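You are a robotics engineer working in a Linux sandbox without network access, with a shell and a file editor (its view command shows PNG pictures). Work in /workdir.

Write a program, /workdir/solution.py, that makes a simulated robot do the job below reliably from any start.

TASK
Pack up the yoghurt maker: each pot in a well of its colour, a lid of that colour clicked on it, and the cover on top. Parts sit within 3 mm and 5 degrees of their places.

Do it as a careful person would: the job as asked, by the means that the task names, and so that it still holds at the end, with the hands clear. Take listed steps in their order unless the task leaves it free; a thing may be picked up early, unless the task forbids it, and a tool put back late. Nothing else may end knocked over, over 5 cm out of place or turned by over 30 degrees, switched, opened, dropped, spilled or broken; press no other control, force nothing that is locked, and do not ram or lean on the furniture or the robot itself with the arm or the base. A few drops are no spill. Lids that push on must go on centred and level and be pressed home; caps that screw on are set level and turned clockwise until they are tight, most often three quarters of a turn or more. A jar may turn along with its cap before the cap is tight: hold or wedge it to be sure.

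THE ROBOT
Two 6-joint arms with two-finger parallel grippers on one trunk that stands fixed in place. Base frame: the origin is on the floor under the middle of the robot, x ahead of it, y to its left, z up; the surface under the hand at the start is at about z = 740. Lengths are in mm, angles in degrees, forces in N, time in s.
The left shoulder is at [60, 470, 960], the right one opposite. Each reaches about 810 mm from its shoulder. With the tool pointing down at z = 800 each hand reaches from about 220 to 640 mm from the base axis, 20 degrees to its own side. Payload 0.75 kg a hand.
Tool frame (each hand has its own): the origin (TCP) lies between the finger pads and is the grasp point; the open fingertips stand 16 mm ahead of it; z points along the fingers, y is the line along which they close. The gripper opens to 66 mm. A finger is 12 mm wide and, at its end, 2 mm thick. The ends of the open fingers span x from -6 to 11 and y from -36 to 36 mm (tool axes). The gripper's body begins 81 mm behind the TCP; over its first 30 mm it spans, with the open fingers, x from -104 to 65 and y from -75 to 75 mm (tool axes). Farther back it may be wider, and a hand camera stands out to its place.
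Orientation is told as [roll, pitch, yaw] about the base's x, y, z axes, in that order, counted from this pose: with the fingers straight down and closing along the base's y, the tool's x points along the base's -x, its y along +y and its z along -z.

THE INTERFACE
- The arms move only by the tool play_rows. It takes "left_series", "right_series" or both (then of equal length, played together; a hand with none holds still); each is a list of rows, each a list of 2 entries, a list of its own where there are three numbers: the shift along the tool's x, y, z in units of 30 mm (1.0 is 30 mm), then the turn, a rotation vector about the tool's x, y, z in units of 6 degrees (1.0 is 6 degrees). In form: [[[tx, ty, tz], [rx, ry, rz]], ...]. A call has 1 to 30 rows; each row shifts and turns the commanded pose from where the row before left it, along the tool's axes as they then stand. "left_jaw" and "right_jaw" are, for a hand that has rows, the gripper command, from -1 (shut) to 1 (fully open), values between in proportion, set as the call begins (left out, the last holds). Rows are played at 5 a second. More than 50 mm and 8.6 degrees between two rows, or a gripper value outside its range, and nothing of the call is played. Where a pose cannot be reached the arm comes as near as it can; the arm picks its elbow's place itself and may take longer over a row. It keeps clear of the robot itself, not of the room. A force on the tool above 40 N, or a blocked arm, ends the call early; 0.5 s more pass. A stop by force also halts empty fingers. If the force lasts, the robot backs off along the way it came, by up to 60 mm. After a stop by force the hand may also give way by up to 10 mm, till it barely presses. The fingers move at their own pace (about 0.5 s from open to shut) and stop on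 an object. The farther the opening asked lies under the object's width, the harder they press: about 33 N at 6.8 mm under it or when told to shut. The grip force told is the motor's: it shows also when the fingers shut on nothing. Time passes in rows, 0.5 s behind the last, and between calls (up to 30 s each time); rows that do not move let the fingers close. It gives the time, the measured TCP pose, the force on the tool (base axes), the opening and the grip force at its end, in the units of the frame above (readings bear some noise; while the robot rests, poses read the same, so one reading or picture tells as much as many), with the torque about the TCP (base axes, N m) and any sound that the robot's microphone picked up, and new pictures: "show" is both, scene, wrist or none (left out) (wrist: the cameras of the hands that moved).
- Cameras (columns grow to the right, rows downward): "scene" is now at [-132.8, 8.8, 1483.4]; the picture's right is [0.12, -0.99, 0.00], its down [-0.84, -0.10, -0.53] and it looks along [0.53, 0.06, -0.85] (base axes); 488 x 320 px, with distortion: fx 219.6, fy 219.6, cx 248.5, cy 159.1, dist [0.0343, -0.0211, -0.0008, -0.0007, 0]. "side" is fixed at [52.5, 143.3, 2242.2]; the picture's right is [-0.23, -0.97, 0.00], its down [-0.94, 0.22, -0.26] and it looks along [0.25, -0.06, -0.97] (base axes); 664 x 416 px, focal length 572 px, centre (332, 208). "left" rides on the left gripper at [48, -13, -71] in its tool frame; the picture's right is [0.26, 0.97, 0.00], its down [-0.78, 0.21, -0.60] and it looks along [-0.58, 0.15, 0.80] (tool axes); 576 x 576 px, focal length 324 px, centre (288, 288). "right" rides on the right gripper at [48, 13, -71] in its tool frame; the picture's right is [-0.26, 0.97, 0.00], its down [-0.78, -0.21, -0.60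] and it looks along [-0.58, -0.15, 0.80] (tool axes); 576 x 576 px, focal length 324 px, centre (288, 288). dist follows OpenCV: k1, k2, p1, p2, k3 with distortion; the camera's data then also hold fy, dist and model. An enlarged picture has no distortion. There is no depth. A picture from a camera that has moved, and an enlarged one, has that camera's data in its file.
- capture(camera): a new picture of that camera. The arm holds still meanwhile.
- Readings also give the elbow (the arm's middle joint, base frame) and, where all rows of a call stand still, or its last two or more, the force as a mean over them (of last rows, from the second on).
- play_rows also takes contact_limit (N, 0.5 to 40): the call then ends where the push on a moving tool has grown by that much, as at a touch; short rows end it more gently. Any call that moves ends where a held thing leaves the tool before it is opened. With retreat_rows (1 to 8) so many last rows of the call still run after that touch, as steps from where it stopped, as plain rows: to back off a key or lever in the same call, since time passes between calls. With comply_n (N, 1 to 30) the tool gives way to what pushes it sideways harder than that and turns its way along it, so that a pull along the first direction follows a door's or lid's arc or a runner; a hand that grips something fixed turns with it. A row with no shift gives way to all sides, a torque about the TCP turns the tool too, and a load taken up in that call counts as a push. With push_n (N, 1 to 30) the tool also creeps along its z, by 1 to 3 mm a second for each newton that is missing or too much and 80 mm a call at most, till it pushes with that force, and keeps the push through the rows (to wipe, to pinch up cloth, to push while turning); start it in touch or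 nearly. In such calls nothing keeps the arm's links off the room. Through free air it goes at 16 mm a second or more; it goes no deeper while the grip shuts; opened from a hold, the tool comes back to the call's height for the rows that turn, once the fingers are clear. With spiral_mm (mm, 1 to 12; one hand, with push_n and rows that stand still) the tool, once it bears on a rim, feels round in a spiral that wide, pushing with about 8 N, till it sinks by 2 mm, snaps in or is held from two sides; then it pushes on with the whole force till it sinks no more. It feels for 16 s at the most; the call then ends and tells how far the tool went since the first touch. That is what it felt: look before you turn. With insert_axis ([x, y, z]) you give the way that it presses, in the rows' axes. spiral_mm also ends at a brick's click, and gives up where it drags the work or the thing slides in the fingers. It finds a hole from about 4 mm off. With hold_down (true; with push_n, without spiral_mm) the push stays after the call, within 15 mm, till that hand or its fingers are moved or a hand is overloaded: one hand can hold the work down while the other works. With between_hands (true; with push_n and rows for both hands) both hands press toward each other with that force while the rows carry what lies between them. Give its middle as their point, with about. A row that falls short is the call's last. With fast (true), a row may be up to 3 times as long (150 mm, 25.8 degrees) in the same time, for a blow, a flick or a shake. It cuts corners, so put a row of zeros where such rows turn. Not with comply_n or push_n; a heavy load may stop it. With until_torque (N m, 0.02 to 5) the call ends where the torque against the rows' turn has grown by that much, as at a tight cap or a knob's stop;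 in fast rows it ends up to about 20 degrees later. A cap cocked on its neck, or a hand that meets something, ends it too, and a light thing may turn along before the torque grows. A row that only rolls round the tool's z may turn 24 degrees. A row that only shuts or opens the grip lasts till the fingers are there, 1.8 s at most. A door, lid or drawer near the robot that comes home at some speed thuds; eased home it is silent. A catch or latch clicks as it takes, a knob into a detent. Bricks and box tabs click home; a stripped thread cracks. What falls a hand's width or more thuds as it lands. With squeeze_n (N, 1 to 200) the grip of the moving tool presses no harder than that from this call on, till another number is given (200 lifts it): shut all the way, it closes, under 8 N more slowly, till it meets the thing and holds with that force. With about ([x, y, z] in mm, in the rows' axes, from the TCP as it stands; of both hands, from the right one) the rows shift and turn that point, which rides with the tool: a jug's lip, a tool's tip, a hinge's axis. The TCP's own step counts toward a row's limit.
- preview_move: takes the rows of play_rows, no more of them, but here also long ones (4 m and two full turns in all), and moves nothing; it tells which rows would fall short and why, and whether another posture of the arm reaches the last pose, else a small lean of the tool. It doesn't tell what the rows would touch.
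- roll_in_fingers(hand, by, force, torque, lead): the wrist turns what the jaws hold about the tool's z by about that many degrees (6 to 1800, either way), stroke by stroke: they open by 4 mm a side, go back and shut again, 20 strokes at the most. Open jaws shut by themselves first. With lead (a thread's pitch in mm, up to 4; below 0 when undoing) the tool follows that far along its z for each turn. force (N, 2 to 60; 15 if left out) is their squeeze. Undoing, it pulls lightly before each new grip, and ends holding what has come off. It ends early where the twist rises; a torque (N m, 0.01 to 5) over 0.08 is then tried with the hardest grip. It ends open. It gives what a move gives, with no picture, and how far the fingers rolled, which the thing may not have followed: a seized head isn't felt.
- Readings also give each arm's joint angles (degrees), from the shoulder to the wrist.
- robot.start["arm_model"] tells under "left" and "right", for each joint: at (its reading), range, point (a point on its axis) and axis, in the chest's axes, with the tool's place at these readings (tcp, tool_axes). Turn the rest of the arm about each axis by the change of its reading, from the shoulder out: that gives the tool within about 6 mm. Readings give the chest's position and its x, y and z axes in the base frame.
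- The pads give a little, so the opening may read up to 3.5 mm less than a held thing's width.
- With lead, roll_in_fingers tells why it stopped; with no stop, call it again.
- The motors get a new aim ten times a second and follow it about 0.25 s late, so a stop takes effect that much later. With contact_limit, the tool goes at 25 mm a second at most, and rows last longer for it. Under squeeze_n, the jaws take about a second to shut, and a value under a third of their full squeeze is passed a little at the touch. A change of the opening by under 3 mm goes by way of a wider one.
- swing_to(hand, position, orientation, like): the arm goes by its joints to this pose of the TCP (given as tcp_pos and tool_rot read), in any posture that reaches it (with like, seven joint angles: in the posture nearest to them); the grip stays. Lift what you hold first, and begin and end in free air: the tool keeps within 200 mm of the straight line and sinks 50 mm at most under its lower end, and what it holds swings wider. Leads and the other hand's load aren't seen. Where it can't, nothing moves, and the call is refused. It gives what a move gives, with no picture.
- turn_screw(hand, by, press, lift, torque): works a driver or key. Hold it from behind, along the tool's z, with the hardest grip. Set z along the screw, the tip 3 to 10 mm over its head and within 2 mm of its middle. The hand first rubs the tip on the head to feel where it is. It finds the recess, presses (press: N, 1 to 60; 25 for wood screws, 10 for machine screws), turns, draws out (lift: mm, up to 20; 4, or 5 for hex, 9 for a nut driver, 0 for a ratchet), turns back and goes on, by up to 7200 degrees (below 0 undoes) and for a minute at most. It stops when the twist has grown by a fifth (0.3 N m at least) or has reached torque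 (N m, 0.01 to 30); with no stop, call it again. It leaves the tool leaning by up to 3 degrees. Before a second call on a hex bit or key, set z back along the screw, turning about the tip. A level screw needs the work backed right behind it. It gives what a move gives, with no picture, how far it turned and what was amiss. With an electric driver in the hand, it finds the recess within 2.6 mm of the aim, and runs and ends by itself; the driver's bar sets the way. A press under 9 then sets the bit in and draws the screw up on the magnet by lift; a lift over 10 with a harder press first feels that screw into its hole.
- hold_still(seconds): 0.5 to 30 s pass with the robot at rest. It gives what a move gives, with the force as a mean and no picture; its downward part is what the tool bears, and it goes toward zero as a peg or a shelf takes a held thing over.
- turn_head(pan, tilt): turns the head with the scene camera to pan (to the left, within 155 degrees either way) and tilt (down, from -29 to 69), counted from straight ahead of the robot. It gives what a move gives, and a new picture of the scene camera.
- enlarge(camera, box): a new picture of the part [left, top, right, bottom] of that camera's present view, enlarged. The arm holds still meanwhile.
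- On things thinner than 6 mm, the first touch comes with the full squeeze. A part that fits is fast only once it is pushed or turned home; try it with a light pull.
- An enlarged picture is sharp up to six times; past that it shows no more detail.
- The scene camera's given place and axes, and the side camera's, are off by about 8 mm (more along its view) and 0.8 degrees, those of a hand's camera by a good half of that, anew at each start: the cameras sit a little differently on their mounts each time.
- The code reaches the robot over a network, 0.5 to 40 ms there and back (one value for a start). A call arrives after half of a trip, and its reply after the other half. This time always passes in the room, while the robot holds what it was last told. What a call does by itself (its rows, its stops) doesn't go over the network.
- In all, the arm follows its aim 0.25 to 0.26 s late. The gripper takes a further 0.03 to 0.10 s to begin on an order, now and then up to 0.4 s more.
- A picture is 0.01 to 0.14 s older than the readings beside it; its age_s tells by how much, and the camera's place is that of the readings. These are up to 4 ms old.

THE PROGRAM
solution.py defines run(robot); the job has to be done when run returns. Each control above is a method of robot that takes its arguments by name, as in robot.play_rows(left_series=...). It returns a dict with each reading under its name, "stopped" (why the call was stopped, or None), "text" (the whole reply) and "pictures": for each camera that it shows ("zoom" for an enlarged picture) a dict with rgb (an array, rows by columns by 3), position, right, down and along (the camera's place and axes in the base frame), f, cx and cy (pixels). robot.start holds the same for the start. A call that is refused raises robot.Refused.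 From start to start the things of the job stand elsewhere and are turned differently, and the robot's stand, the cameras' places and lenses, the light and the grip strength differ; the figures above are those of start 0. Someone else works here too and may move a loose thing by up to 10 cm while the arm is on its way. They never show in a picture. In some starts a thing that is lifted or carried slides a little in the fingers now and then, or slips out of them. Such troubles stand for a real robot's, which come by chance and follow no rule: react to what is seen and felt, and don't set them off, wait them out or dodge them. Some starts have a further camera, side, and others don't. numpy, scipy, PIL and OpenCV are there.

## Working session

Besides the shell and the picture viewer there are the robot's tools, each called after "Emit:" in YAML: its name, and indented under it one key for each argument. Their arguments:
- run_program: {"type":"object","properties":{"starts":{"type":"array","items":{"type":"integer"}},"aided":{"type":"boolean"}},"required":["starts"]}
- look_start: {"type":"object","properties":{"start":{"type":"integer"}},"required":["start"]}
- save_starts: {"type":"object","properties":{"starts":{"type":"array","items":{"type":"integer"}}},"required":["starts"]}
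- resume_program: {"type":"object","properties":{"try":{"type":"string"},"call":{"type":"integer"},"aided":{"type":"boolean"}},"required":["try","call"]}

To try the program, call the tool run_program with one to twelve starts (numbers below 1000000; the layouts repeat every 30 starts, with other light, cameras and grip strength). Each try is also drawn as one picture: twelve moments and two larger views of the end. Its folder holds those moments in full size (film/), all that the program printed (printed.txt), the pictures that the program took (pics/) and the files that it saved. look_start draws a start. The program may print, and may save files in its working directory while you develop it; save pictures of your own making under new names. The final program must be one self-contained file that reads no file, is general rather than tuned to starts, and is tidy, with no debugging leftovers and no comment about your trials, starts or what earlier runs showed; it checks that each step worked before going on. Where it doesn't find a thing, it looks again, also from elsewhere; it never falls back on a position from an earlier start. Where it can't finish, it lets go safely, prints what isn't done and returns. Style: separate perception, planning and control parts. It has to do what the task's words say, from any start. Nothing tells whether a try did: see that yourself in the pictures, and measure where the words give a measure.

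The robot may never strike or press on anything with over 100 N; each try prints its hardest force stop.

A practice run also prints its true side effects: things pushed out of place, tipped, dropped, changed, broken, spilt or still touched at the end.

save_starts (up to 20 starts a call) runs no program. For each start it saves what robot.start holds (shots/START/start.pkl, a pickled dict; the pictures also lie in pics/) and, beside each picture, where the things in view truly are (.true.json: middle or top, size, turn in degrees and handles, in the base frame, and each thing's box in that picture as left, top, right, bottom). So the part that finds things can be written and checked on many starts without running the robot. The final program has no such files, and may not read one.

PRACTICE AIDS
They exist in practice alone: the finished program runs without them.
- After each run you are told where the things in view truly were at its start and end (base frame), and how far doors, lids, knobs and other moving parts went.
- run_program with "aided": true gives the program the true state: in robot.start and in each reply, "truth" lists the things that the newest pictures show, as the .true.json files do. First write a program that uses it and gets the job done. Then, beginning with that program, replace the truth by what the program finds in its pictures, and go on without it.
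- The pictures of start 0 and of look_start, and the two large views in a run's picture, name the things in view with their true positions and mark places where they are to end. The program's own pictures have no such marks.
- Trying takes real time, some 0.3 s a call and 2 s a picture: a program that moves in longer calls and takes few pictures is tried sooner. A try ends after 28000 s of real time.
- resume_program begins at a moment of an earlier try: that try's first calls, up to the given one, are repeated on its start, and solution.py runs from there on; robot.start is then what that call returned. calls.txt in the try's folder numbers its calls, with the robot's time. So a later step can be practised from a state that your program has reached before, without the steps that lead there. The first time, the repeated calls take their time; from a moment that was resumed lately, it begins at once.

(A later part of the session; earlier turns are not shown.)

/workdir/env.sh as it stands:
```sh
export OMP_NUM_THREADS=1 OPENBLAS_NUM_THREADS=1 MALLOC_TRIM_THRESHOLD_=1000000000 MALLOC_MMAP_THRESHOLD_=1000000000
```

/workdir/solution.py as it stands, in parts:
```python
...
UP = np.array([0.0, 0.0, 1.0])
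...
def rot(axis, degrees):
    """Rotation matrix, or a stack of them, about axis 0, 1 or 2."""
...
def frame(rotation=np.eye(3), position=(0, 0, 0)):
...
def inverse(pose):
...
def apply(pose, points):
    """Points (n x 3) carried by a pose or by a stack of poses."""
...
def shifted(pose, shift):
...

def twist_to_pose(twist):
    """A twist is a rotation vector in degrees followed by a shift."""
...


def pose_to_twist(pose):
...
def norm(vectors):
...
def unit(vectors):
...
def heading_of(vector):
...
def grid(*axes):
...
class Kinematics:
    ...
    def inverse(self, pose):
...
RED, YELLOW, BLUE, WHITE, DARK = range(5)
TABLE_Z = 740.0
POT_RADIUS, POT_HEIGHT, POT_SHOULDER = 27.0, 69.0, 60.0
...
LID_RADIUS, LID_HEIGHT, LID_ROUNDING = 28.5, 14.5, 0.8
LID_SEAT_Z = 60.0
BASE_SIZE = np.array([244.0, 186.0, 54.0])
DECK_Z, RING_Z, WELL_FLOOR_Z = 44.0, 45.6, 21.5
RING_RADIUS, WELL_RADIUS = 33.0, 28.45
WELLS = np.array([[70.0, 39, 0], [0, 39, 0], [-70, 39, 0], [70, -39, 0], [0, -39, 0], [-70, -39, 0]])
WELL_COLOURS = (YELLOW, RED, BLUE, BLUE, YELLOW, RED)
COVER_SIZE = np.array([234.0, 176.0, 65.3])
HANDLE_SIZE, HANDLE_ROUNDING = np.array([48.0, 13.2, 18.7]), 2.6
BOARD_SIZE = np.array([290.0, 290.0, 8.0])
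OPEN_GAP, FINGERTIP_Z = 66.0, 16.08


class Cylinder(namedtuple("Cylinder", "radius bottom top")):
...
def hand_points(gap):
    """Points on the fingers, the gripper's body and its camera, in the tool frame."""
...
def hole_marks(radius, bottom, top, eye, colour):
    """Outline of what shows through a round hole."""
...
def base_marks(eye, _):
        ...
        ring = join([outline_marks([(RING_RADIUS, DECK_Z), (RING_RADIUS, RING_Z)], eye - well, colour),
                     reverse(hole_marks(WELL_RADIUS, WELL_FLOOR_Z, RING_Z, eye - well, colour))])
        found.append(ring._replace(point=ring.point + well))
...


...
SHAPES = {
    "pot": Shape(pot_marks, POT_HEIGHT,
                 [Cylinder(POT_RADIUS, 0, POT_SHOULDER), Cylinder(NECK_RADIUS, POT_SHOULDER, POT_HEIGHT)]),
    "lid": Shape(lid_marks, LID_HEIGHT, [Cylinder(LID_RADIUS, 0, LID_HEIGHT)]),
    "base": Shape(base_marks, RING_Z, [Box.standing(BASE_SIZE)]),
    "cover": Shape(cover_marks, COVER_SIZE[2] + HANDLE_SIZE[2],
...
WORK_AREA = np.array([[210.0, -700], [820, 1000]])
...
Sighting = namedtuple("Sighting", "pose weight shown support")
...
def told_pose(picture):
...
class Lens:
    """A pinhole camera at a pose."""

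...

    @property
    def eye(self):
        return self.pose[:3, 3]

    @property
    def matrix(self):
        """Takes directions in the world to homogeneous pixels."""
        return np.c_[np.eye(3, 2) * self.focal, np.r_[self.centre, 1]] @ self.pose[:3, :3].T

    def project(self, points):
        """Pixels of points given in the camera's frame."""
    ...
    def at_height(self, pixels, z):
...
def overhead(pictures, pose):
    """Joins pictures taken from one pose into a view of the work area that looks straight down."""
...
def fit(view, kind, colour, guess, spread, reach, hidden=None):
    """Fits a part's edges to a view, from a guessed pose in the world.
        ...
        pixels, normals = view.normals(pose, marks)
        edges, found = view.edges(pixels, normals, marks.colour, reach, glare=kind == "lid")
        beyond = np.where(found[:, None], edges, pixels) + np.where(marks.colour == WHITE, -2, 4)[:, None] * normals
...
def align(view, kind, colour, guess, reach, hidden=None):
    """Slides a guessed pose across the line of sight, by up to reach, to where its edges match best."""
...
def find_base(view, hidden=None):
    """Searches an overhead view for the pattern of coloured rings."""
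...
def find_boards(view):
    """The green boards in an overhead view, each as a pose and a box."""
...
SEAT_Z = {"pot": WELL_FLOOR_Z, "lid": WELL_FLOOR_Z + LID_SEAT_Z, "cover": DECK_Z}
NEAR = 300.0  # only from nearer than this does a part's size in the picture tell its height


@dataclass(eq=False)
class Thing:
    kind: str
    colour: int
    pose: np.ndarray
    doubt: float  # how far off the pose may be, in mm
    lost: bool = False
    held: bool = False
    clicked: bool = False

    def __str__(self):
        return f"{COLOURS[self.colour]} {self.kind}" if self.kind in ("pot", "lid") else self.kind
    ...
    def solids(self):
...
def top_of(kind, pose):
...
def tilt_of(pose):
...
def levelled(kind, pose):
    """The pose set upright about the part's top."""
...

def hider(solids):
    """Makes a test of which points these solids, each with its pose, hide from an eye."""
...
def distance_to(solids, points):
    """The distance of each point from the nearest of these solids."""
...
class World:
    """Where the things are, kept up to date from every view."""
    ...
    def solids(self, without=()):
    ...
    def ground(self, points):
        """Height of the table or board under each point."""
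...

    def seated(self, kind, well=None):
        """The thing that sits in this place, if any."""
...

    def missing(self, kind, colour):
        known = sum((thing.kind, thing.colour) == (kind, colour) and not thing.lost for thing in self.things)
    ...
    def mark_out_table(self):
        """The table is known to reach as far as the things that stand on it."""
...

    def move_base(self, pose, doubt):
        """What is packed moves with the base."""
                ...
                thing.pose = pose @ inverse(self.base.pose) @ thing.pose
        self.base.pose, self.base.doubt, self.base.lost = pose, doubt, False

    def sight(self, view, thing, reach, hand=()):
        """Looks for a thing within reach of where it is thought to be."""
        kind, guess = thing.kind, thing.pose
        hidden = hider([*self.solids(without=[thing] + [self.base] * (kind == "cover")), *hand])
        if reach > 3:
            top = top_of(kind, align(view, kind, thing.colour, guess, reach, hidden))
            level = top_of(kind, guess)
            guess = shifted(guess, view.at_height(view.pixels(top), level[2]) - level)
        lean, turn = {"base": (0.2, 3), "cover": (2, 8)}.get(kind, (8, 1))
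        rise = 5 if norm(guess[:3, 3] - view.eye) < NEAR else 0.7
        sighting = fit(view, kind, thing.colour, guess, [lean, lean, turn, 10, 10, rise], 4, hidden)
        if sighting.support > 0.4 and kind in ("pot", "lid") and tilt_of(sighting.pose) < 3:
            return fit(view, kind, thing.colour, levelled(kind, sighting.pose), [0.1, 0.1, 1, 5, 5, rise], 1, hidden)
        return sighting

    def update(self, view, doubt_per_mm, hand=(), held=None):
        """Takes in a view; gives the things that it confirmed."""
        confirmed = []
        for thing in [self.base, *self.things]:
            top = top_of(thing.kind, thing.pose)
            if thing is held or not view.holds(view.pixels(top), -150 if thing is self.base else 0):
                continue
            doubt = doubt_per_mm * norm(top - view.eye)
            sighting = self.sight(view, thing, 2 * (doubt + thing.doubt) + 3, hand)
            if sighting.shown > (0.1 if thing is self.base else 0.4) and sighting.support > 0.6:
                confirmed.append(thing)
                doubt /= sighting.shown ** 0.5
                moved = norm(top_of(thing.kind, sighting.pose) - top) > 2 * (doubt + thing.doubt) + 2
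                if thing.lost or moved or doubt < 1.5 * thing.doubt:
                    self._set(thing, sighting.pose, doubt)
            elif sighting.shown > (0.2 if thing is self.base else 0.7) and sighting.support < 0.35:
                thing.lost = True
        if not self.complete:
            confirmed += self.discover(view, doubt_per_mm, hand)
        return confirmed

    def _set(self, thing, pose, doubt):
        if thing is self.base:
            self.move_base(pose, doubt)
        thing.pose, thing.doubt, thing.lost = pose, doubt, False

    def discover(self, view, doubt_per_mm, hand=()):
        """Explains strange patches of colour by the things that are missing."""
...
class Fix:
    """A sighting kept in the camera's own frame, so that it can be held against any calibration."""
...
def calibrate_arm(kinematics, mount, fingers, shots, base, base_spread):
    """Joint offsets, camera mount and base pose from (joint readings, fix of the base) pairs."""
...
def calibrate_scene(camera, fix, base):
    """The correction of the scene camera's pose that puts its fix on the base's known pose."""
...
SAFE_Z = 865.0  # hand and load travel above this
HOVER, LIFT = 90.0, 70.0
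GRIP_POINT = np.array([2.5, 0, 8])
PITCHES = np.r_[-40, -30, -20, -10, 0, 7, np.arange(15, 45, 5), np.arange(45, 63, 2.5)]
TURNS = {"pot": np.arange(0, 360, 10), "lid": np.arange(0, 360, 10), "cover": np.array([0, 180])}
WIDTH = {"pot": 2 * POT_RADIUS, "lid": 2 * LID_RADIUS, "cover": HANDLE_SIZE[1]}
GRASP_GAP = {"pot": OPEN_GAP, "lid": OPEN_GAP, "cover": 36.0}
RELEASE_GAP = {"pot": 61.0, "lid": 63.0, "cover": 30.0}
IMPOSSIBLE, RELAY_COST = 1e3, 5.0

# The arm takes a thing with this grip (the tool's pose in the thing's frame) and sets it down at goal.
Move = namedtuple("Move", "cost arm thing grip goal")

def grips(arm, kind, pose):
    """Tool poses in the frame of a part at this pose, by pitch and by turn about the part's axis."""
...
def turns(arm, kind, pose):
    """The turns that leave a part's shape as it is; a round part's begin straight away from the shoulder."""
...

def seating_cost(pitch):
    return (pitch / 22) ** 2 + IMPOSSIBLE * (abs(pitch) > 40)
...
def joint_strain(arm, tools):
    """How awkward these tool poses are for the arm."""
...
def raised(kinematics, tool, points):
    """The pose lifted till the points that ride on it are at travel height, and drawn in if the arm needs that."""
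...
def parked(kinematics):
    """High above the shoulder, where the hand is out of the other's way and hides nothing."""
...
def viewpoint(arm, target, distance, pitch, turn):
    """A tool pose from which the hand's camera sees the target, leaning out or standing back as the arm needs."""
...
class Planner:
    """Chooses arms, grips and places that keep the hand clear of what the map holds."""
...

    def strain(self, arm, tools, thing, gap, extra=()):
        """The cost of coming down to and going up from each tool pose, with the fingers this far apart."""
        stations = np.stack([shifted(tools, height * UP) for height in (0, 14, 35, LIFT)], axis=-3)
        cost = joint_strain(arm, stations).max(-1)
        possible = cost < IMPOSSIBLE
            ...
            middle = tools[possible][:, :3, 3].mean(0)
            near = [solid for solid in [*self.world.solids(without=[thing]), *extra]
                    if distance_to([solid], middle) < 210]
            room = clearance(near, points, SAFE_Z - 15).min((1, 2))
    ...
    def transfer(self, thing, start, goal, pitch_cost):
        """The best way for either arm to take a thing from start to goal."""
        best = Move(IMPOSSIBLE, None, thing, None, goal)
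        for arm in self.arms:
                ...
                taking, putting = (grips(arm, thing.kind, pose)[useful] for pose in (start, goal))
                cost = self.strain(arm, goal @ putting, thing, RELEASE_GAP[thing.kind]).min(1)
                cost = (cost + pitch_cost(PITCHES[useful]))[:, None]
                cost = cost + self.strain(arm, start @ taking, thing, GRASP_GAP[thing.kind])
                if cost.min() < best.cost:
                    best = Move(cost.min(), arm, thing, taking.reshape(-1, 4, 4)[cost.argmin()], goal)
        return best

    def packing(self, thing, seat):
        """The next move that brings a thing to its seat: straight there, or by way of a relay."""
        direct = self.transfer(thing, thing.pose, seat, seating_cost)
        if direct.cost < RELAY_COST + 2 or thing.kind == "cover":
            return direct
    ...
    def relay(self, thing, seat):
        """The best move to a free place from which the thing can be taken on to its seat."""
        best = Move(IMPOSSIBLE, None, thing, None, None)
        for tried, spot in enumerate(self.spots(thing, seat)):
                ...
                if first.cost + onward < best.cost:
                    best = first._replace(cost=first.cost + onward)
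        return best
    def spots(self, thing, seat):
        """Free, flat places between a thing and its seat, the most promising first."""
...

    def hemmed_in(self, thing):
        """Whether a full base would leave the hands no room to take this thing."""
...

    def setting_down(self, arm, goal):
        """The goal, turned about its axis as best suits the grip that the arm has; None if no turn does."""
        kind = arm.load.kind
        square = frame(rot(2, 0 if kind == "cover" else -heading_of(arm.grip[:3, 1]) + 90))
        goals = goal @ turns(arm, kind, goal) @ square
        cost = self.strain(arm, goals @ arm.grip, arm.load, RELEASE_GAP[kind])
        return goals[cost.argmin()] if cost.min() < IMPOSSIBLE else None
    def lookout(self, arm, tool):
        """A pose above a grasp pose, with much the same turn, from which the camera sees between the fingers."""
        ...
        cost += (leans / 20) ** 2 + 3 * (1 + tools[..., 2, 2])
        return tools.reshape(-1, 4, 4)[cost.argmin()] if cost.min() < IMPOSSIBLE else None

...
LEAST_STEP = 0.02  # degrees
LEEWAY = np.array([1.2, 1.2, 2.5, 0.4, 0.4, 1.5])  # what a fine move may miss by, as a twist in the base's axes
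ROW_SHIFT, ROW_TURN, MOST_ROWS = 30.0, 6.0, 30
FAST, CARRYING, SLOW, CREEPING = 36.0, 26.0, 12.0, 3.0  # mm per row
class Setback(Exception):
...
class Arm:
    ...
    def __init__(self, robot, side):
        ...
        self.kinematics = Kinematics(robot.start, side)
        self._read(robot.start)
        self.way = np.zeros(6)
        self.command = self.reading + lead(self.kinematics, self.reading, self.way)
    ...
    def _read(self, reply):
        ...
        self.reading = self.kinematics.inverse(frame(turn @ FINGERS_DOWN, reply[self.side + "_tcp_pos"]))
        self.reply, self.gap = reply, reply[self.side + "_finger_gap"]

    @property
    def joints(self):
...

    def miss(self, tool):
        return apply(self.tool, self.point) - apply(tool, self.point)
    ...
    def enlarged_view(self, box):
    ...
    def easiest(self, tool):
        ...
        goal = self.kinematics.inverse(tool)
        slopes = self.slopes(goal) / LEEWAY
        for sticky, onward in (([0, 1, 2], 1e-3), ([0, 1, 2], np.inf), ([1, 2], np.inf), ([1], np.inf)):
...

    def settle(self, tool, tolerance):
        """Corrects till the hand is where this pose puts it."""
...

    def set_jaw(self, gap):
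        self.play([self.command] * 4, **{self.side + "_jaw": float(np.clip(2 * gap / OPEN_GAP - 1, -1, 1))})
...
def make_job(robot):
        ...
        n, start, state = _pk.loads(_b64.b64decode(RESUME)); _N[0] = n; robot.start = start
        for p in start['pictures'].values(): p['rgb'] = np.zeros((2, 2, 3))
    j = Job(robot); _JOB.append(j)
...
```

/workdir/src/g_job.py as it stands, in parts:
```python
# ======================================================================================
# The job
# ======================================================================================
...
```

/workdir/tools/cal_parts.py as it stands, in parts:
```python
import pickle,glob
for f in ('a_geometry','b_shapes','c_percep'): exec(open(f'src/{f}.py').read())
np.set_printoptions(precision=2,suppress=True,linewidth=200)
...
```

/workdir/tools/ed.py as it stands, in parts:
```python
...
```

```bash
cd /workdir && . ./env.sh && sed -i 's/\[a-g\]_/[a-h]_/' tools/load.py && git init -q . 2>/dev/null; printf 'runs\nshots\nviews\npics\nstart0\n__pycache__\n' > .gitignore; git add -A >/dev/null 2>&1; git commit -qm wip >/dev/null 2>&1; python - <<'EOF'
exec(open('tools/ed.py').read())
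# shapes
sub('b_shapes','LID_SEAT_Z = 60.0','LID_SEAT_Z = 60.5')
sub('b_shapes','DECK_Z, RING_Z, WELL_FLOOR_Z = 44.0, 45.6, 21.5','DECK_Z, RING_Z, WELL_FLOOR_Z, SLEEVE_Z = 45.7, 47.3, 21.5, 20.0')
sub('b_shapes','hole_marks(WELL_RADIUS, WELL_FLOOR_Z,','hole_marks(WELL_RADIUS, SLEEVE_Z,')
sub('b_shapes','176.0, 65.3]','176.0, 64.2]')
sub('b_shapes','np.array([48.0, 13.2, 18.7]), 2.6','np.array([49.7, 13.8, 19.8]), 2.9')
sub('b_shapes','OPEN_GAP, FINGERTIP_Z = 66.0, 16.08\n','OPEN_GAP, FINGERTIP_Z = 66.0, 16.08\nGRIP_POINT = np.array([2.5, 0, 8])  # the middle of the pads, in the tool frame\n')
sub('d_plan','GRIP_POINT = np.array([2.5, 0, 8])\n','')
sub('a_geometry','def twist_to_pose','''def swung(pose, rotation, point):
    """The pose turned about one of its own points."""
    return pose @ frame(rotation, point - rotation @ point)


def twist_to_pose''')
sub('c_percep','glare=kind == "lid"','glare=kind in ("lid", "cover")')
# world
between('c_world','@dataclass(eq=False)','    def __str__','''@dataclass(eq=False)
class Thing:
    kind: str
    colour: int
    pose: np.ndarray
    doubt: float  # how far off the pose may be, in mm
    lost: bool = False
    held: bool = False
    packed: bool = False

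''')
sub('c_world','''    @property
    def corners(self):
        return np.vstack([apply(pose, solid.corners())''','''    @property
    def opaque(self):
        return self.solids[self.kind == "cover":]

    @property
    def corners(self):
        return np.vstack([apply(pose, solid.corners())''')
sub('c_world','def hider(','''def squared(kind, pose):
    """A part's pose in the tool frame once the closing fingers have centred and squared it."""
    up, across = unit(pose[:3, 2] * [1, 0, 1]), np.array([0, 1, 0])
    return frame(np.c_[np.cross(across, up), across, up], top_of(kind, pose) * [1, 0, 1] - SHAPES[kind].height * up)


def sight_load(view, load, tool, grip):
    """Looks for a part in the fingers, where it may have slid or swung about their closing line."""
    best = Sighting(None, None, 0, 0)
    for swing, slide in [(0, 0), *((swing, 12) for swing in (0, -10, 10, -20, 20, -35, 35))]:
        guess = swung(tool, rot(1, swing), GRIP_POINT) @ inverse(grip)
        if slide:
            guess = tool @ squared(load.kind, inverse(tool) @ align(view, load.kind, load.colour, guess, slide))
        sighting = fit(view, load.kind, load.colour, guess, [0.3, 4 if slide else 2, 0.2, 3, 0.5, 3], 2.5)
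        if sighting.support > best.support + 0.08:
            best = sighting
        if best.support > 0.75:
            break
    return best


def hider(''')
between('c_world','    def seated(self','    def missing','''    def sits(self, thing, well):
        """Whether a thing sits in its place in the base."""
        offset = (inverse(self.seat(thing.kind, well)) @ thing.pose)[:3, 3]
        return not thing.lost and norm(offset[:2]) < 4 and abs(offset[2]) < 3.5 and tilt_of(thing.pose) < 3

    def packed(self, kind, well):
        """The thing that was packed in this place, if any."""
        seat = self.seat(kind, well)[:2, 3]
        return next((thing for thing in self.things
                     if thing.kind == kind and thing.packed and norm(thing.pose[:2, 3] - seat) < 20), None)

''')
between('c_world','    def sight(self','    def _set(','''    def sight(self, view, thing, reach, hand=()):
        """Looks for a thing within reach of where it is thought to be."""
        kind, guess = thing.kind, thing.pose
        others = [other for other in self.things if other is not thing and not other.lost]
        hidden = hider([*hand, *(solid for other in others for solid in other.opaque),
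                        *self.base.solids * (kind in ("pot", "lid"))])
        if reach > 3:
            top = top_of(kind, align(view, kind, thing.colour, guess, reach, hidden))
            level = top_of(kind, guess)
            guess = shifted(guess, view.at_height(view.pixels(top), level[2]) - level)
        lean, turn = {"base": (0.1, 1), "cover": (2, 8)}.get(kind, (8, 1))
        rise = 5 if norm(guess[:3, 3] - view.eye) < NEAR and kind != "base" else 0.5
        sighting = fit(view, kind, thing.colour, guess, [lean, lean, turn, 10, 10, rise], 4, hidden)
        if sighting.support > 0.4 and kind != "base" and tilt_of(sighting.pose) < (1.5 if kind == "cover" else 3):
            return fit(view, kind, thing.colour, levelled(kind, sighting.pose), [0.1, 0.1, turn, 5, 5, rise], 1, hidden)
        return sighting

    def update(self, view, doubt_per_mm, hand=(), wanted=()):
        """Takes in a view; gives the things that it confirmed. Wanted things count as lost unless they show."""
        confirmed = []
        veiled = hider([thing.solids[0] for thing in self.things if thing.kind == "cover"])
        for thing in [self.base, *self.things]:
            top, is_base = top_of(thing.kind, thing.pose), thing is self.base
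            if thing.held or (thing.packed and thing not in wanted) or not view.holds(view.pixels(top), -150 * is_base):
                thing.lost |= thing in wanted
                continue
            doubt = doubt_per_mm * norm(top - view.eye)
            sighting = self.sight(view, thing, 2 * (doubt + thing.doubt) + 3, hand)
            if sighting.shown > (0.1 if is_base else 0.4) and sighting.support > 0.55:
                confirmed.append(thing)
                doubt /= sighting.shown ** 0.5
                moved = norm(top_of(thing.kind, sighting.pose) - top) > 2 * (doubt + thing.doubt) + 2
                if thing.lost or moved or doubt < 1.5 * thing.doubt:
                    self._set(thing, sighting.pose, doubt)
            elif thing in wanted or (sighting.shown > (0.2 if is_base else 0.7) and sighting.support < 0.3
                                     and not veiled(top[None], view.eye)[0]):
                thing.lost = True
                self.refuted.append((thing.kind, thing.pose[:3, 3], doubt))
        return confirmed + self.discover(view, doubt_per_mm, hand, confirmed)

''')
between('c_world','    def discover(self','# ======================================================================================\n# Perception: calib','''    def discover(self, view, doubt_per_mm, hand, confirmed):
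        """Explains strange patches of colour by things that are missing or may have been moved there."""
        added = []
        for _ in range(3):
            count, candidates = len(added), []
            for guess in self._guesses(view):
                if self._identity(guess, confirmed + added):
                    sighting = self.sight(view, guess, 40, hand)
                    guess.pose, guess.doubt = sighting.pose, doubt_per_mm * norm(sighting.pose[:3, 3] - view.eye)
                    if sighting.support > 0.4:
                        candidates.append((sighting.support * sighting.shown ** 0.3, guess))
            for _, found in sorted(candidates, key=lambda candidate: -candidate[0]):
                thing = self._identity(found, confirmed + added)
                if thing and self._credible(view, found, hand):
                    self._set(thing, found.pose, found.doubt)
                    thing.packed = False
                    added.append(thing)
                    self.things += [thing] * (thing is found)
            if len(added) == count or self.complete:
                break
        return added

    def _identity(self, found, confirmed):
        """Which thing a find may be: a lost one, a new one, or one that stood close by; or None."""
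        alike = sorted((thing for thing in self.things if (thing.kind, thing.colour) == (found.kind, found.colour)),
                       key=lambda thing: norm(thing.pose[:3, 3] - found.pose[:3, 3]))
        if self.missing(found.kind, found.colour):
            return next((thing for thing in alike if thing.lost), found)
        return next((thing for thing in alike if not (thing.held or thing.packed or thing in confirmed)
                     and norm(thing.pose[:3, 3] - found.pose[:3, 3]) < MOVED_BY), None)

    def _guesses(self, view):
        unexplained = np.ones(view.size[::-1], np.uint8)
        for pose, solid in (solid for thing in [self.base, *self.things] if not thing.lost for solid in thing.opaque):
            corners = apply(inverse(view.pose) @ pose, solid.corners())
            if corners[:, 2].min() > 0:
                cv2.fillConvexPoly(unexplained, cv2.convexHull(np.int32(np.clip(view.project(corners), -9999, 9999))), 0)
        unexplained = cv2.erode(unexplained, np.ones((7, 7)))
        for colour in (RED, YELLOW, BLUE):
            _, _, sizes, middles = cv2.connectedComponentsWithStats((view.maps[colour] > 0.5) * unexplained)
            for area, middle in zip(sizes[1:, cv2.CC_STAT_AREA], middles[1:]):
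                for kind, z in (("pot", 35), ("lid", 10), ("cover", 75)):
                    foot = view.at_height(middle, TABLE_Z + 4 + z) - z * UP
                    depth = apply(inverse(view.pose), foot + z * UP)[2]
                    within = (WORK_AREA[0] < foot[:2]).all() and (foot[:2] < WORK_AREA[1]).all()
                    if within and 400 < area * (depth / view.focal) ** 2 < (3000 if kind == "cover" else 30000):
                        for yaw in range(0, 180, 20 if kind == "cover" else 180):
                            yield Thing(kind, colour, frame(rot(2, yaw), foot), 0)

    def _credible(self, view, thing, hand):
        foot = thing.pose[:3, 3]
        if norm(foot - view.eye) > NEAR:
            rest = self.ground(foot) if tilt_of(thing.pose) < 5 else TABLE_Z + 5
            top = top_of(thing.kind, thing.pose)
            thing.pose = shifted(thing.pose, view.at_height(view.pixels(top), top[2] + rest - foot[2]) - top)
        sighting = self.sight(view, thing, 0, hand)
        thing.pose = sighting.pose
        others = self.solids(without=[other for other in [self.base, *self.things] if other.lost])
        refuted = any(kind == thing.kind and norm(place - thing.pose[:3, 3]) < 20 and doubt < thing.doubt / 2
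                      for kind, place, doubt in self.refuted)
        return (sighting.shown > 0.4 and sighting.support > (0.75 if thing.kind == "cover" else 0.6) and not refuted
                and distance_to(others, thing.corners).min() > -15)


''')
sub('c_world','NEAR = 300.0','MOVED_BY = 130.0\nNEAR = 300.0')
sub('c_world','''        self.base.pose, self.base.doubt, self.base.lost = pose, doubt, False
''','')
sub('c_world','def move_base(self, pose, doubt):','def _carry_contents(self, pose):')
sub('c_world','self.move_base(pose, doubt)','self._carry_contents(pose)')
# planner
between('d_plan','    def hemmed_in','    def setting_down','''    def open_wells(self, kind):
        """The places that still lack a part of this kind, those hardest to reach first."""
        wells = [None] if kind == "cover" else sorted(range(len(WELLS)), key=lambda well: -min(
            norm(self.world.seat(kind, well)[:3, 3] - arm.kinematics.shoulder) for arm in self.arms))
        return [well for well in wells if not self.world.packed(kind, well)]

    def stage(self):
        """The kind of part whose turn it is; None once all are packed."""
        return next((kind for kind in ("pot", "lid", "cover") if self.open_wells(kind)), None)

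    def next_move(self):
        kind = self.stage()
        loose = [thing for thing in self.world.things if thing.kind == kind and not (thing.packed or thing.lost)]
        for well in self.open_wells(kind):
            moves = [self.packing(thing, well) for thing in loose if well is None or thing.colour == WELL_COLOURS[well]]
            move = min(moves, key=lambda move: move.cost, default=NO_MOVE)
            if move.cost < IMPOSSIBLE:
                return move
        return NO_MOVE

''')
between('d_plan','# The arm takes a thing','def grips','''# The arm takes a thing with this grip (the tool's pose in the thing's frame) and sets it down: on a
# free spot if one is given, else in its seat at this well.
Move = namedtuple("Move", "cost arm thing grip spot well", defaults=[None] * 5)
NO_MOVE = Move(IMPOSSIBLE)


''')
sub('d_plan','best = Move(IMPOSSIBLE, None, thing, None, goal)','best = NO_MOVE')
sub('d_plan','[cost.argmin()], goal)','[cost.argmin()])')
between('d_plan','    def packing(','        if direct.cost <','''    def packing(self, thing, well):
        """The next move that brings a thing to its seat: straight there, or by way of a relay."""
        seat = self.world.seat(thing.kind, well)
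        direct = self.transfer(thing, thing.pose, seat, seating_cost)._replace(well=well)
''')
sub('d_plan','best = Move(IMPOSSIBLE, None, thing, None, None)','best = NO_MOVE')
sub('d_plan','cost=first.cost + onward)','cost=first.cost + onward, spot=spot)')
between('d_plan','        square = frame(rot(2, 0 if','        cost = self.strain(arm, goals','''        goals = goal @ turns(arm, kind, goal)
''')
between('d_plan','    def strain(','        cost = joint_strain(arm, stations)','''    def strain(self, arm, part, grip, thing, gap):
        """The cost of coming down to and going up from a part with each grip, the fingers this far apart."""
        tools = part @ grip
        stations = np.stack([part @ shifted(grip, height * UP) for height in (0, 14, 35, LIFT)], axis=-3)
''')
sub('d_plan','[solid for solid in [*self.world.solids(without=[thing]), *extra]\n                    if','[solid for solid in self.world.solids(without=[thing]) if')
sub('d_plan','self.strain(arm, goal @ putting,','self.strain(arm, goal, putting,')
sub('d_plan','self.strain(arm, start @ taking,','self.strain(arm, start, taking,')
sub('d_plan','self.strain(arm, goals @ arm.grip,','self.strain(arm, goals, arm.grip,')
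# control
between('e_control','LEEWAY =','ROW_SHIFT','''# What a fine move may miss by, as a twist in the base's axes.
LEEWAY, COVER_LEEWAY = np.array([1.2, 1.2, 2.5, 0.4, 0.4, 1.5]), np.array([0.4, 0.4, 0.2, 0.4, 0.4, 1])
''')
sub('e_control','''        self.reply, self.gap = reply, reply[self.side + "_finger_gap"]
''','''        self.reply, self.gap = reply, reply[self.side + "_finger_gap"]
        self.heard_snap |= "snap" in reply["text"]
''')
sub('e_control','        self._read(robot.start)\n','        self.heard_snap = False\n        self._read(robot.start)\n')
sub('e_control','    def miss(self','''    @property
    def leeway(self):
        return COVER_LEEWAY if self.load and self.load.kind == "cover" else LEEWAY

    def holds(self, thing):
        return -5.5 < self.gap - WIDTH[thing.kind] < 2.5

    def miss(self''')
sub('e_control','self.slopes(goal) / LEEWAY','self.slopes(goal) / self.leeway')
between('e_control','    def settle(','    def set_jaw','''    def settle(self, tool, slack=2.0):
        """Corrects till the hand is within so many leeways of a pose."""
        for attempt in range(8):
            turn = Rotation.from_matrix(self.tool[:3, :3] @ tool[:3, :3].T).as_rotvec(degrees=True)
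            if norm(np.r_[turn, self.miss(tool)] / self.leeway) < slack * (1 + attempt / 6):
                return
            if norm(self.glide(tool)) > 10:
                break
        if norm(self.miss(tool) * [1, 1, 0.6]) > 4:
            raise Setback(f"the {self.side} hand is held up")

    def press(self, force, slacken=True):
        """Bears down with a force, and lets off again."""
        rest, bend = self.command, self.bend_for(force)
        steps = 2 + int(force / 4)
        self.play([rest + bend * min(step / steps, 1) for step in range(1, steps + 3)])
        self.play([rest + bend / 2, rest])

''')
sub('e_control','def press(self, force, slacken=True)','def press(self, force)')
EOF
git rm -q --cached src/g_job.py; rm src/g_job.py
cat > src/f_watch.py <<'EOF'
# ======================================================================================
# Looking: the pictures that keep the map and the calibration right
# ======================================================================================

HAND_DOUBT, SCENE_DOUBT = 0.004, 0.005  # mm per mm of distance
CALIBRATION_VIEWS = ((330, 0, 0), (260, -10, 65), (380, 25, 10), (250, -25, 0), (260, -10, -65), (230, 5, 0))
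INSPECTION_VIEWS = ((260, -20, 0), (260, -20, 60), (260, -20, -60))


class Watcher:
    """Takes the cameras to where they are needed and feeds their pictures to the map."""

    def __init__(self, robot, world, arms):
        self.robot, self.world, self.arms = robot, world, arms
        self.scene_mount = np.eye(4)

    def park(self, but=None):
        for arm in self.arms:
            if arm is not but and norm(arm.tool[:3, 3] - parked(arm.kinematics)[:3, 3]) > 60:
                arm.travel(parked(arm.kinematics))

    def nearest_first(self, point):
        return sorted(self.arms, key=lambda arm: norm(arm.kinematics.shoulder - point))

    def scene_pictures(self):
        """Enlarged pictures that together cover the work area."""
        self.park()
        whole = self.robot.turn_head(pan=0, tilt=50)["pictures"]["scene"]
        lens = Lens(whole, told_pose(whole))
        pixels = np.clip(lens.pixels(grid(*WORK_AREA.T, [TABLE_Z, TABLE_Z + 90])), 0, lens.size)
        tile = np.round(lens.size / 2.9)
        low = np.minimum(pixels.min(0), lens.size - tile)
        high = np.maximum(pixels.max(0) - tile, low)
        counts = np.ceil((high - low) / (tile - 8)).astype(int) + 1
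        boxes = (np.r_[corner, corner + tile].astype(int) for corner in grid(*map(np.linspace, low, high, counts)))
        return [self.robot.enlarge(camera="scene", box=box.tolist())["pictures"]["zoom"] for box in boxes]

    def begin(self):
        """Finds the base, calibrates the arms and cameras on it, and maps the table."""
        world = self.world
        pictures = self.scene_pictures()
        told = told_pose(pictures[0])
        sighting = find_base(overhead(pictures, told))
        world.base = Thing("base", None, shifted(sighting.pose, (TABLE_Z - sighting.pose[2, 3]) * UP), 10)
        spreads = ([0.03, 0.03, 3, 20, 20, 0.3], [0.03, 0.03, 1, 2, 2, 0.3])
        for arm, spread in zip(self.nearest_first(sighting.pose[:3, 3]), spreads):
            self.calibrate(arm, spread)
        self.scene_mount = calibrate_scene(told, Fix(Lens(pictures[0], told), sighting), world.base.pose)
        view = overhead(pictures, told @ self.scene_mount)
        world.boards = find_boards(view)
        world.update(view, SCENE_DOUBT)
        world.mark_out_table()

    def calibrate(self, arm, base_spread):
        self.park(but=arm)
        shots, fingers, mount, base = [], [], arm.mount, self.world.base
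        first_guess = base.pose
        for distance, pitch, turn in CALIBRATION_VIEWS:
            tool = viewpoint(arm, top_of("base", base.pose), distance, pitch, turn)
            if tool is None:
                continue
            arm.travel(tool)
            view = arm.view()
            sighting = fit(view, "fingers", DARK, align(view, "fingers", DARK, arm.tool, 12), [0.5] * 3 + [6] * 3, 5)
            if sighting.support > 0.7:
                fingers.append((sighting.support * sighting.shown, Fix(view, sighting)))
            view, sighting = self.sight_base(arm, view)
            if sighting.support > 0.6 and sighting.shown > 0.3:
                shots.append((arm.reading, Fix(view, sighting)))
                best_fingers = [fix for _, fix in sorted(fingers, key=lambda found: found[0])[-1:]]
                arm.offsets, arm.mount, base.pose, misfit = calibrate_arm(
                    arm.kinematics, mount, best_fingers, shots, first_guess, base_spread)
        LOG(arm.side, "cal", len(shots), len(fingers), arm.offsets, pose_to_twist(inverse(mount) @ arm.mount), base.pose[:3, 3], misfit)
        base.doubt = 1.5

    def sight_base(self, arm, view):
        """Fits the empty base freely, in an enlarged picture if it shows small."""
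        hidden, spread = hider(arm.solids), [4, 4, 4, 20, 20, 20]
        sighting = fit(view, "base", None, align(view, "base", None, self.world.base.pose, 50, hidden), spread, 10, hidden)
        pixels = view.pixels(apply(sighting.pose, SHAPES["base"].solids[0].corners()))
        side = np.ptp(pixels, axis=0).max()
        if side < 300 and sighting.support > 0.4:
            corner = np.clip(pixels.mean(0) - side / 2, 0, view.size - side)
            view = arm.enlarged_view(np.r_[corner, corner + side])
            sighting = fit(view, "base", None, sighting.pose, spread, 3, hidden)
        return view, sighting

    def look(self, arm, *wanted):
        """Updates the map, and the grip on what the hand holds, from the hand's camera."""
        view, load = arm.view(), arm.load
        if load:
            sighting = sight_load(view, load, arm.tool, arm.grip)
            if not arm.holds(load) or sighting.support < 0.5:
                raise Setback(f"the {load} is not where the hand took it")
            LOG("  in hand", pose_to_twist(arm.grip @ inverse(arm.tool) @ sighting.pose), sighting[2:])
            load.pose, arm.grip = sighting.pose, inverse(sighting.pose) @ arm.tool
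        everything = [self.world.base, *self.world.things]; before = [t.pose for t in everything]; t0 = _time.process_time()
        confirmed = self.world.update(view, HAND_DOUBT, arm.solids, wanted)
        LOG("  look %.1fs" % (_time.process_time() - t0), len(confirmed), "lost", [str(t) for t in everything if t.lost], *[f"{t} {(top_of(t.kind, t.pose) - top_of(t.kind, b)).round(1)}" for t, b in zip(everything, before) if t in confirmed and (t in wanted or t.kind == 'base' or norm(t.pose[:3, 3] - b[:3, 3]) > 10)])
        return confirmed

    def look_at(self, point, distance, pitch, turn, *wanted):
        """Looks at a point with the nearest hand that can."""
        for arm in self.nearest_first(point):
            tool = viewpoint(arm, point, distance, pitch, turn)
            if tool is not None:
                self.park(but=arm)
                arm.travel(tool)
                return self.look(arm, *wanted)
        return []

    def survey(self):
        world, pictures = self.world, self.scene_pictures()
        view = overhead(pictures, told_pose(pictures[0]) @ self.scene_mount)
        if world.base.lost:
            sighting = find_base(view)
            if sighting.support > 0.3:
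                world._set(world.base, sighting.pose, 8)
        world.update(view, SCENE_DOUBT)
        LOG("  survey", [str(t) for t in world.things if t.lost], world.complete)

    def search(self):
        """Seeks what is missing: where it was, in the whole scene, and then place by place with the hands."""
        world = self.world
        for thing in [world.base, *world.things]:
            if thing.lost:
                self.look_at(thing.pose[:3, 3] * [1, 1, 0] + TABLE_Z * UP, 280, -15, 0)
        if not world.complete:
            self.survey()
        for place in grid([620, 380], range(-350, 951, 260), [TABLE_Z]):
            if not world.complete:
                self.look_at(place, 300, -15, 0)

    def inspect(self):
        """Makes sure that every lid still sits on its pot."""
        world = self.world
        unseen = [thing for thing in world.things if thing.kind == "lid"]
        for distance, pitch, turn in INSPECTION_VIEWS:
            if unseen:
                confirmed = self.look_at(top_of("base", world.base.pose), distance, pitch, turn, *unseen)
                unseen = [lid for lid in unseen if lid not in confirmed]
        for lid in unseen:
            lid.packed = False
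        return not unseen


EOF
cat > src/g_handle.py <<'EOF'
# ======================================================================================
# Control: taking parts and setting them down
# ======================================================================================

CLEAR_OF = {"pot": 40.0, "lid": 28.0, "cover": 32.0}  # the rise that takes the fingertips clear of a part
CLICK_FORCES = (14, 26)
SEATING_TRIES = 4


class Handler:
    """The skills of the hands. Each checks its outcome and raises Setback if that is wrong."""

    def __init__(self, world, planner, watcher):
        self.world, self.planner, self.watcher = world, planner, watcher

    def take(self, arm, thing, grip):
        """Picks a thing up, unless a closer look calls for another plan; tells whether it did."""
        self.watcher.park(but=arm)
        planned, gap = thing.pose, GRASP_GAP[thing.kind]
        arm.travel(self.planner.lookout(arm, planned @ grip))
        for height in (CLEAR_OF[thing.kind], 0):
            self.watcher.look(arm, thing)
            if thing.lost:
                raise Setback(f"the {thing} is not where it was")
            grip = regripped(thing, planned, grip)
            if (norm(thing.pose[:3, 3] - planned[:3, 3]) > 20
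                    or self.planner.strain(arm, thing.pose, grip[None], thing, gap)[0] >= IMPOSSIBLE):
                return False
            planned, tool = thing.pose, thing.pose @ shifted(grip, height * UP)
            if height and gap < OPEN_GAP:
                arm.set_jaw(gap)
            if not height:
                arm.settle(thing.pose @ shifted(grip, CLEAR_OF[thing.kind] * UP), 4)
            LOG("  down", arm.glide(tool, CARRYING if height else SLOW), thing.pose[:3, 3], tilt_of(thing.pose))
        arm.settle(tool, 4)
        arm.set_jaw(0)
        LOG("  gap", arm.gap, arm.miss(tool))
        if not arm.holds(thing):
            raise Setback(f"the fingers missed the {thing}")
        arm.load, arm.grip, thing.held = thing, inverse(squared(thing.kind, inverse(arm.tool) @ thing.pose)), True
        arm.glide(shifted(arm.tool, 35 * UP))
        return True

    def hover(self, arm, goal, height):
        """Carries the load to above a goal and looks."""
        turned = self.planner.setting_down(arm, goal)
        if turned is None:
            raise Setback(f"there is no way to set the {arm.load} down there")
        arm.travel(shifted(turned @ arm.grip, height * UP))
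        self.watcher.look(arm)

    def approach(self, arm, goal, heights):
        """Lowers the load by stages, looking in between; goal() tells where its foot belongs. Gives that pose."""
        self.hover(arm, goal(), heights[0])
        for height in heights[1:]:
            if self.world.base.lost:
                raise Setback("the base is not where it was")
            turned = nearest_turn(arm.load.kind, goal(), arm.tool @ inverse(arm.grip))
            tool = shifted(turned @ arm.grip, height * UP)
            if norm(arm.miss(tool)[:2]) > 25:
                raise Setback(f"the place for the {arm.load} has moved")
            arm.glide(tool)
            if height != heights[-1]:
                self.watcher.look(arm)
        n = CALLS()
        arm.settle(tool)
        LOG("  settled", CALLS() - n, arm.miss(tool))
        return turned

    def let_go(self, arm):
        """Opens the fingers, draws back and looks at what was left."""
        thing, tool = arm.load, arm.tool
        thing.pose, thing.doubt = tool @ inverse(arm.grip), 3
        arm.set_jaw(RELEASE_GAP[thing.kind])
        arm.load, thing.held = None, False
        arm.glide(shifted(tool, CLEAR_OF[thing.kind] * UP))
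        arm.set_jaw(OPEN_GAP)
        arm.glide(self.planner.lookout(arm, tool), CARRYING)
        self.watcher.look(arm, thing)

    def put_down(self, arm, spot):
        goal = self.approach(arm, lambda: spot, (45, 10))
        LOG("  touch", arm.glide(goal @ arm.grip, CREEPING, free=False))
        arm.press(4)
        self.let_go(arm)

    def pack(self, arm, well):
        """Seats the load in the base, trying again where it catches."""
        thing = arm.load
        seat = {"pot": self.seat_pot, "lid": self.seat_lid, "cover": self.seat_cover}[thing.kind]
        if not any(seat(arm, well) for _ in range(SEATING_TRIES)):
            raise Setback(f"the {thing} does not go into its place")
        self.let_go(arm)
        thing.packed = self.world.sits(thing, well)
        LOG("  left", pose_to_twist(inverse(self.world.seat(thing.kind, well)) @ thing.pose), thing.packed)
        if not thing.packed:
            raise Setback(f"the {thing} does not sit in its place")

    def seat_pot(self, arm, well):
        depth = RING_Z - WELL_FLOOR_Z
        goal = self.approach(arm, lambda: self.world.seat("pot", well), (depth + 50, depth + 18, depth + 5))
        tool = goal @ arm.grip
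        LOG("  enter", arm.glide(shifted(tool, (depth - 10) * UP), CREEPING, free=False))
        if arm.miss(tool)[2] > depth - 5:
            arm.press(4)
        if arm.miss(tool)[2] > depth - 5:
            return False
        LOG("  floor", arm.glide(shifted(tool, -UP), 6, free=False))
        if arm.miss(tool)[2] > 3:
            arm.press(6)
        return arm.miss(tool)[2] < 6

    def seat_lid(self, arm, well):
        goal = self.approach(arm, lambda: self.world.mouth(well), (60, 28, 14))
        tool, arm.heard_snap = goal @ arm.grip, False
        LOG("  enter", arm.glide(shifted(tool, 2 * UP), CREEPING, free=False))
        for force in CLICK_FORCES:
            if arm.miss(tool)[2] > 7:
                arm.press(4)
            if arm.miss(tool)[2] > 7:
                return False
            arm.press(force)
            LOG("  pressed", force, arm.miss(tool), arm.heard_snap)
            if arm.heard_snap:
                return True
        return arm.miss(tool)[2] < 2

    def seat_cover(self, arm, _):
        """Dips one corner inside the rim, slides it into the rim's corner, and lets the cover down level."""
        goal = self.approach(arm, lambda: self.world.seat("cover"), (75, 40, 20))
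        corner = COVER_SIZE * [0.5, 0.5, 0]
        inward = -np.sign(corner)
        for lean, offset, height in ((2.2, 4, 13), (2.2, 4, 3), (2.2, -4, 3), (1, -4, 3), (0, -3, 2), (0, 0, -1)):
            pose = swung(goal @ frame(position=offset * inward + height * UP), rot(0, -lean) @ rot(1, lean), corner)
            arm.glide(pose @ arm.grip, CREEPING, free=height > 10)
            if height > 10:
                arm.settle(pose @ arm.grip, 3)
            LOG("  cover", pose_to_twist(inverse(goal) @ arm.tool @ inverse(arm.grip)), pose_to_twist(inverse(goal) @ pose), arm.reply[arm.side + "_wrist_force"])
        arm.press(6)
        LOG("  cover", pose_to_twist(inverse(goal) @ arm.tool @ inverse(arm.grip)))
        return arm.miss(goal @ arm.grip)[2] < 2.5

    def clear(self, arm):
        """After a setback: opens an empty hand, and lifts the hand clear."""
        if arm.load and not arm.holds(arm.load):
            arm.load.pose = arm.tool @ inverse(arm.grip)
            arm.load.held, arm.load.lost, arm.load = False, True, None
        if not arm.load and arm.gap < OPEN_GAP - 3:
            arm.set_jaw(OPEN_GAP)
        if arm.tool[2, 3] < SAFE_Z + 60:
            arm.travel(raised(arm.kinematics, shifted(arm.tool, 40 * UP), hand_points(arm.gap)))


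EOF
cat > src/h_job.py <<'EOF'
# ======================================================================================
# The job
# ======================================================================================

MOST_STEPS, MOST_SETBACKS = 60, 20


class Job:
    """Pots first, then lids, then the cover; after a setback it takes stock and goes on."""

    def __init__(self, robot):
        self.arms = [Arm(robot, side) for side in ("left", "right")]
        self.world = World()
        self.planner = Planner(self.world, self.arms)
        self.watcher = Watcher(robot, self.world, self.arms)
        self.handler = Handler(self.world, self.planner, self.watcher)

    def step(self):
        """Does the next thing; tells whether there was one."""
        for arm in self.arms:
            if arm.load:
                self.set_aside(arm)
        if not self.world.complete:
            self.watcher.search()
        if self.planner.stage() == "cover":
            self.watcher.inspect()
        if self.planner.stage() is None:
            return False
        move = self.planner.next_move()
        if move is NO_MOVE:
            return False
        LOG("MOVE", move.arm.side, str(move.thing), move.well, move.spot is not None and move.spot[:3, 3], move.cost, np.degrees(np.arcsin(-move.grip[2, 0])))
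        if self.handler.take(move.arm, move.thing, move.grip):
            if move.spot is None:
                self.handler.pack(move.arm, move.well)
            else:
                self.handler.put_down(move.arm, move.spot)
        return True

    def set_aside(self, arm):
        arm.load.pose = arm.tool @ inverse(arm.grip)
        for spot in self.planner.spots(arm.load, arm.load.pose):
            if self.planner.setting_down(arm, spot) is not None:
                return self.handler.put_down(arm, spot)

    def work(self):
        setbacks = 0
        for _ in range(MOST_STEPS):
            try:
                if setbacks > MOST_SETBACKS or not self.step():
                    break
            except Setback as setback:
                print(f"Setback: {setback}.")
                LOG("SETBACK", setback)
                setbacks += 1
                for arm in self.arms:
                    self.handler.clear(arm)
        self.watcher.park()
        LOG("END", self.planner.stage())


EOF
python - <<'EOF'
exec(open('tools/ed.py').read())
sub('d_plan','def seating_cost','''def nearest_turn(kind, pose, like):
    """The pose turned about its axis, as far as the part's shape allows, to be most like another."""
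    turn = heading_of((inverse(pose) @ like)[:3, 0])
    return pose @ frame(rot(2, 180 * np.round(turn / 180) if kind == "cover" else turn))


def regripped(thing, planned, grip):
    """The same grip on a thing whose pose has been measured anew."""
    return inverse(thing.pose) @ nearest_turn(thing.kind, thing.pose, planned) @ grip


def seating_cost''')
sub('c_world','    def sits(self','''    def mouth(self, well):
        """The seat for a lid, on the pot as it stands in its well."""
        seat = self.seat("lid", well)
        offset = (top_of("pot", self.packed("pot", well).pose) - seat[:3, 3]) * [1, 1, 0]
        return shifted(seat, unit(offset) * min(0.7 * norm(offset), WELL_RADIUS - POT_RADIUS))

    def sits(self''')
sub('d_plan','return tools.reshape(-1, 4, 4)[cost.argmin()] if cost.min() < IMPOSSIBLE else None','return tools.reshape(-1, 4, 4)[cost.argmin()] if cost.min() < IMPOSSIBLE else shifted(tool, LIFT * UP)')
sub('z_dev',"        for p in start['pictures']","        start.setdefault('text', '')\n        for p in start['pictures']")
EOF
cat > full.py <<'EOF'
def run(robot):
    j=make_job(robot)
    try:
        if not RESUME: j.watcher.begin()
        LOG(len(j.world.things),'things',j.world.complete)
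        j.work()
    except Exception: LOG(_tb.format_exc())
EOF
python -c "
import pickle; s=pickle.load(open('shots/1/start.pkl','rb')); print([k for k in s if 'left' not in k and 'right' not in k])"; python build.py full.py; python -m pyflakes solution.py 2>&1 | head
```

```text
['stopped', 'text', 'time_s', 'chest position', 'chest axes', 'head pan, tilt', 'pictures', 'arm_model']
python3.13: No module named pyflakesbash: git: command not found
```

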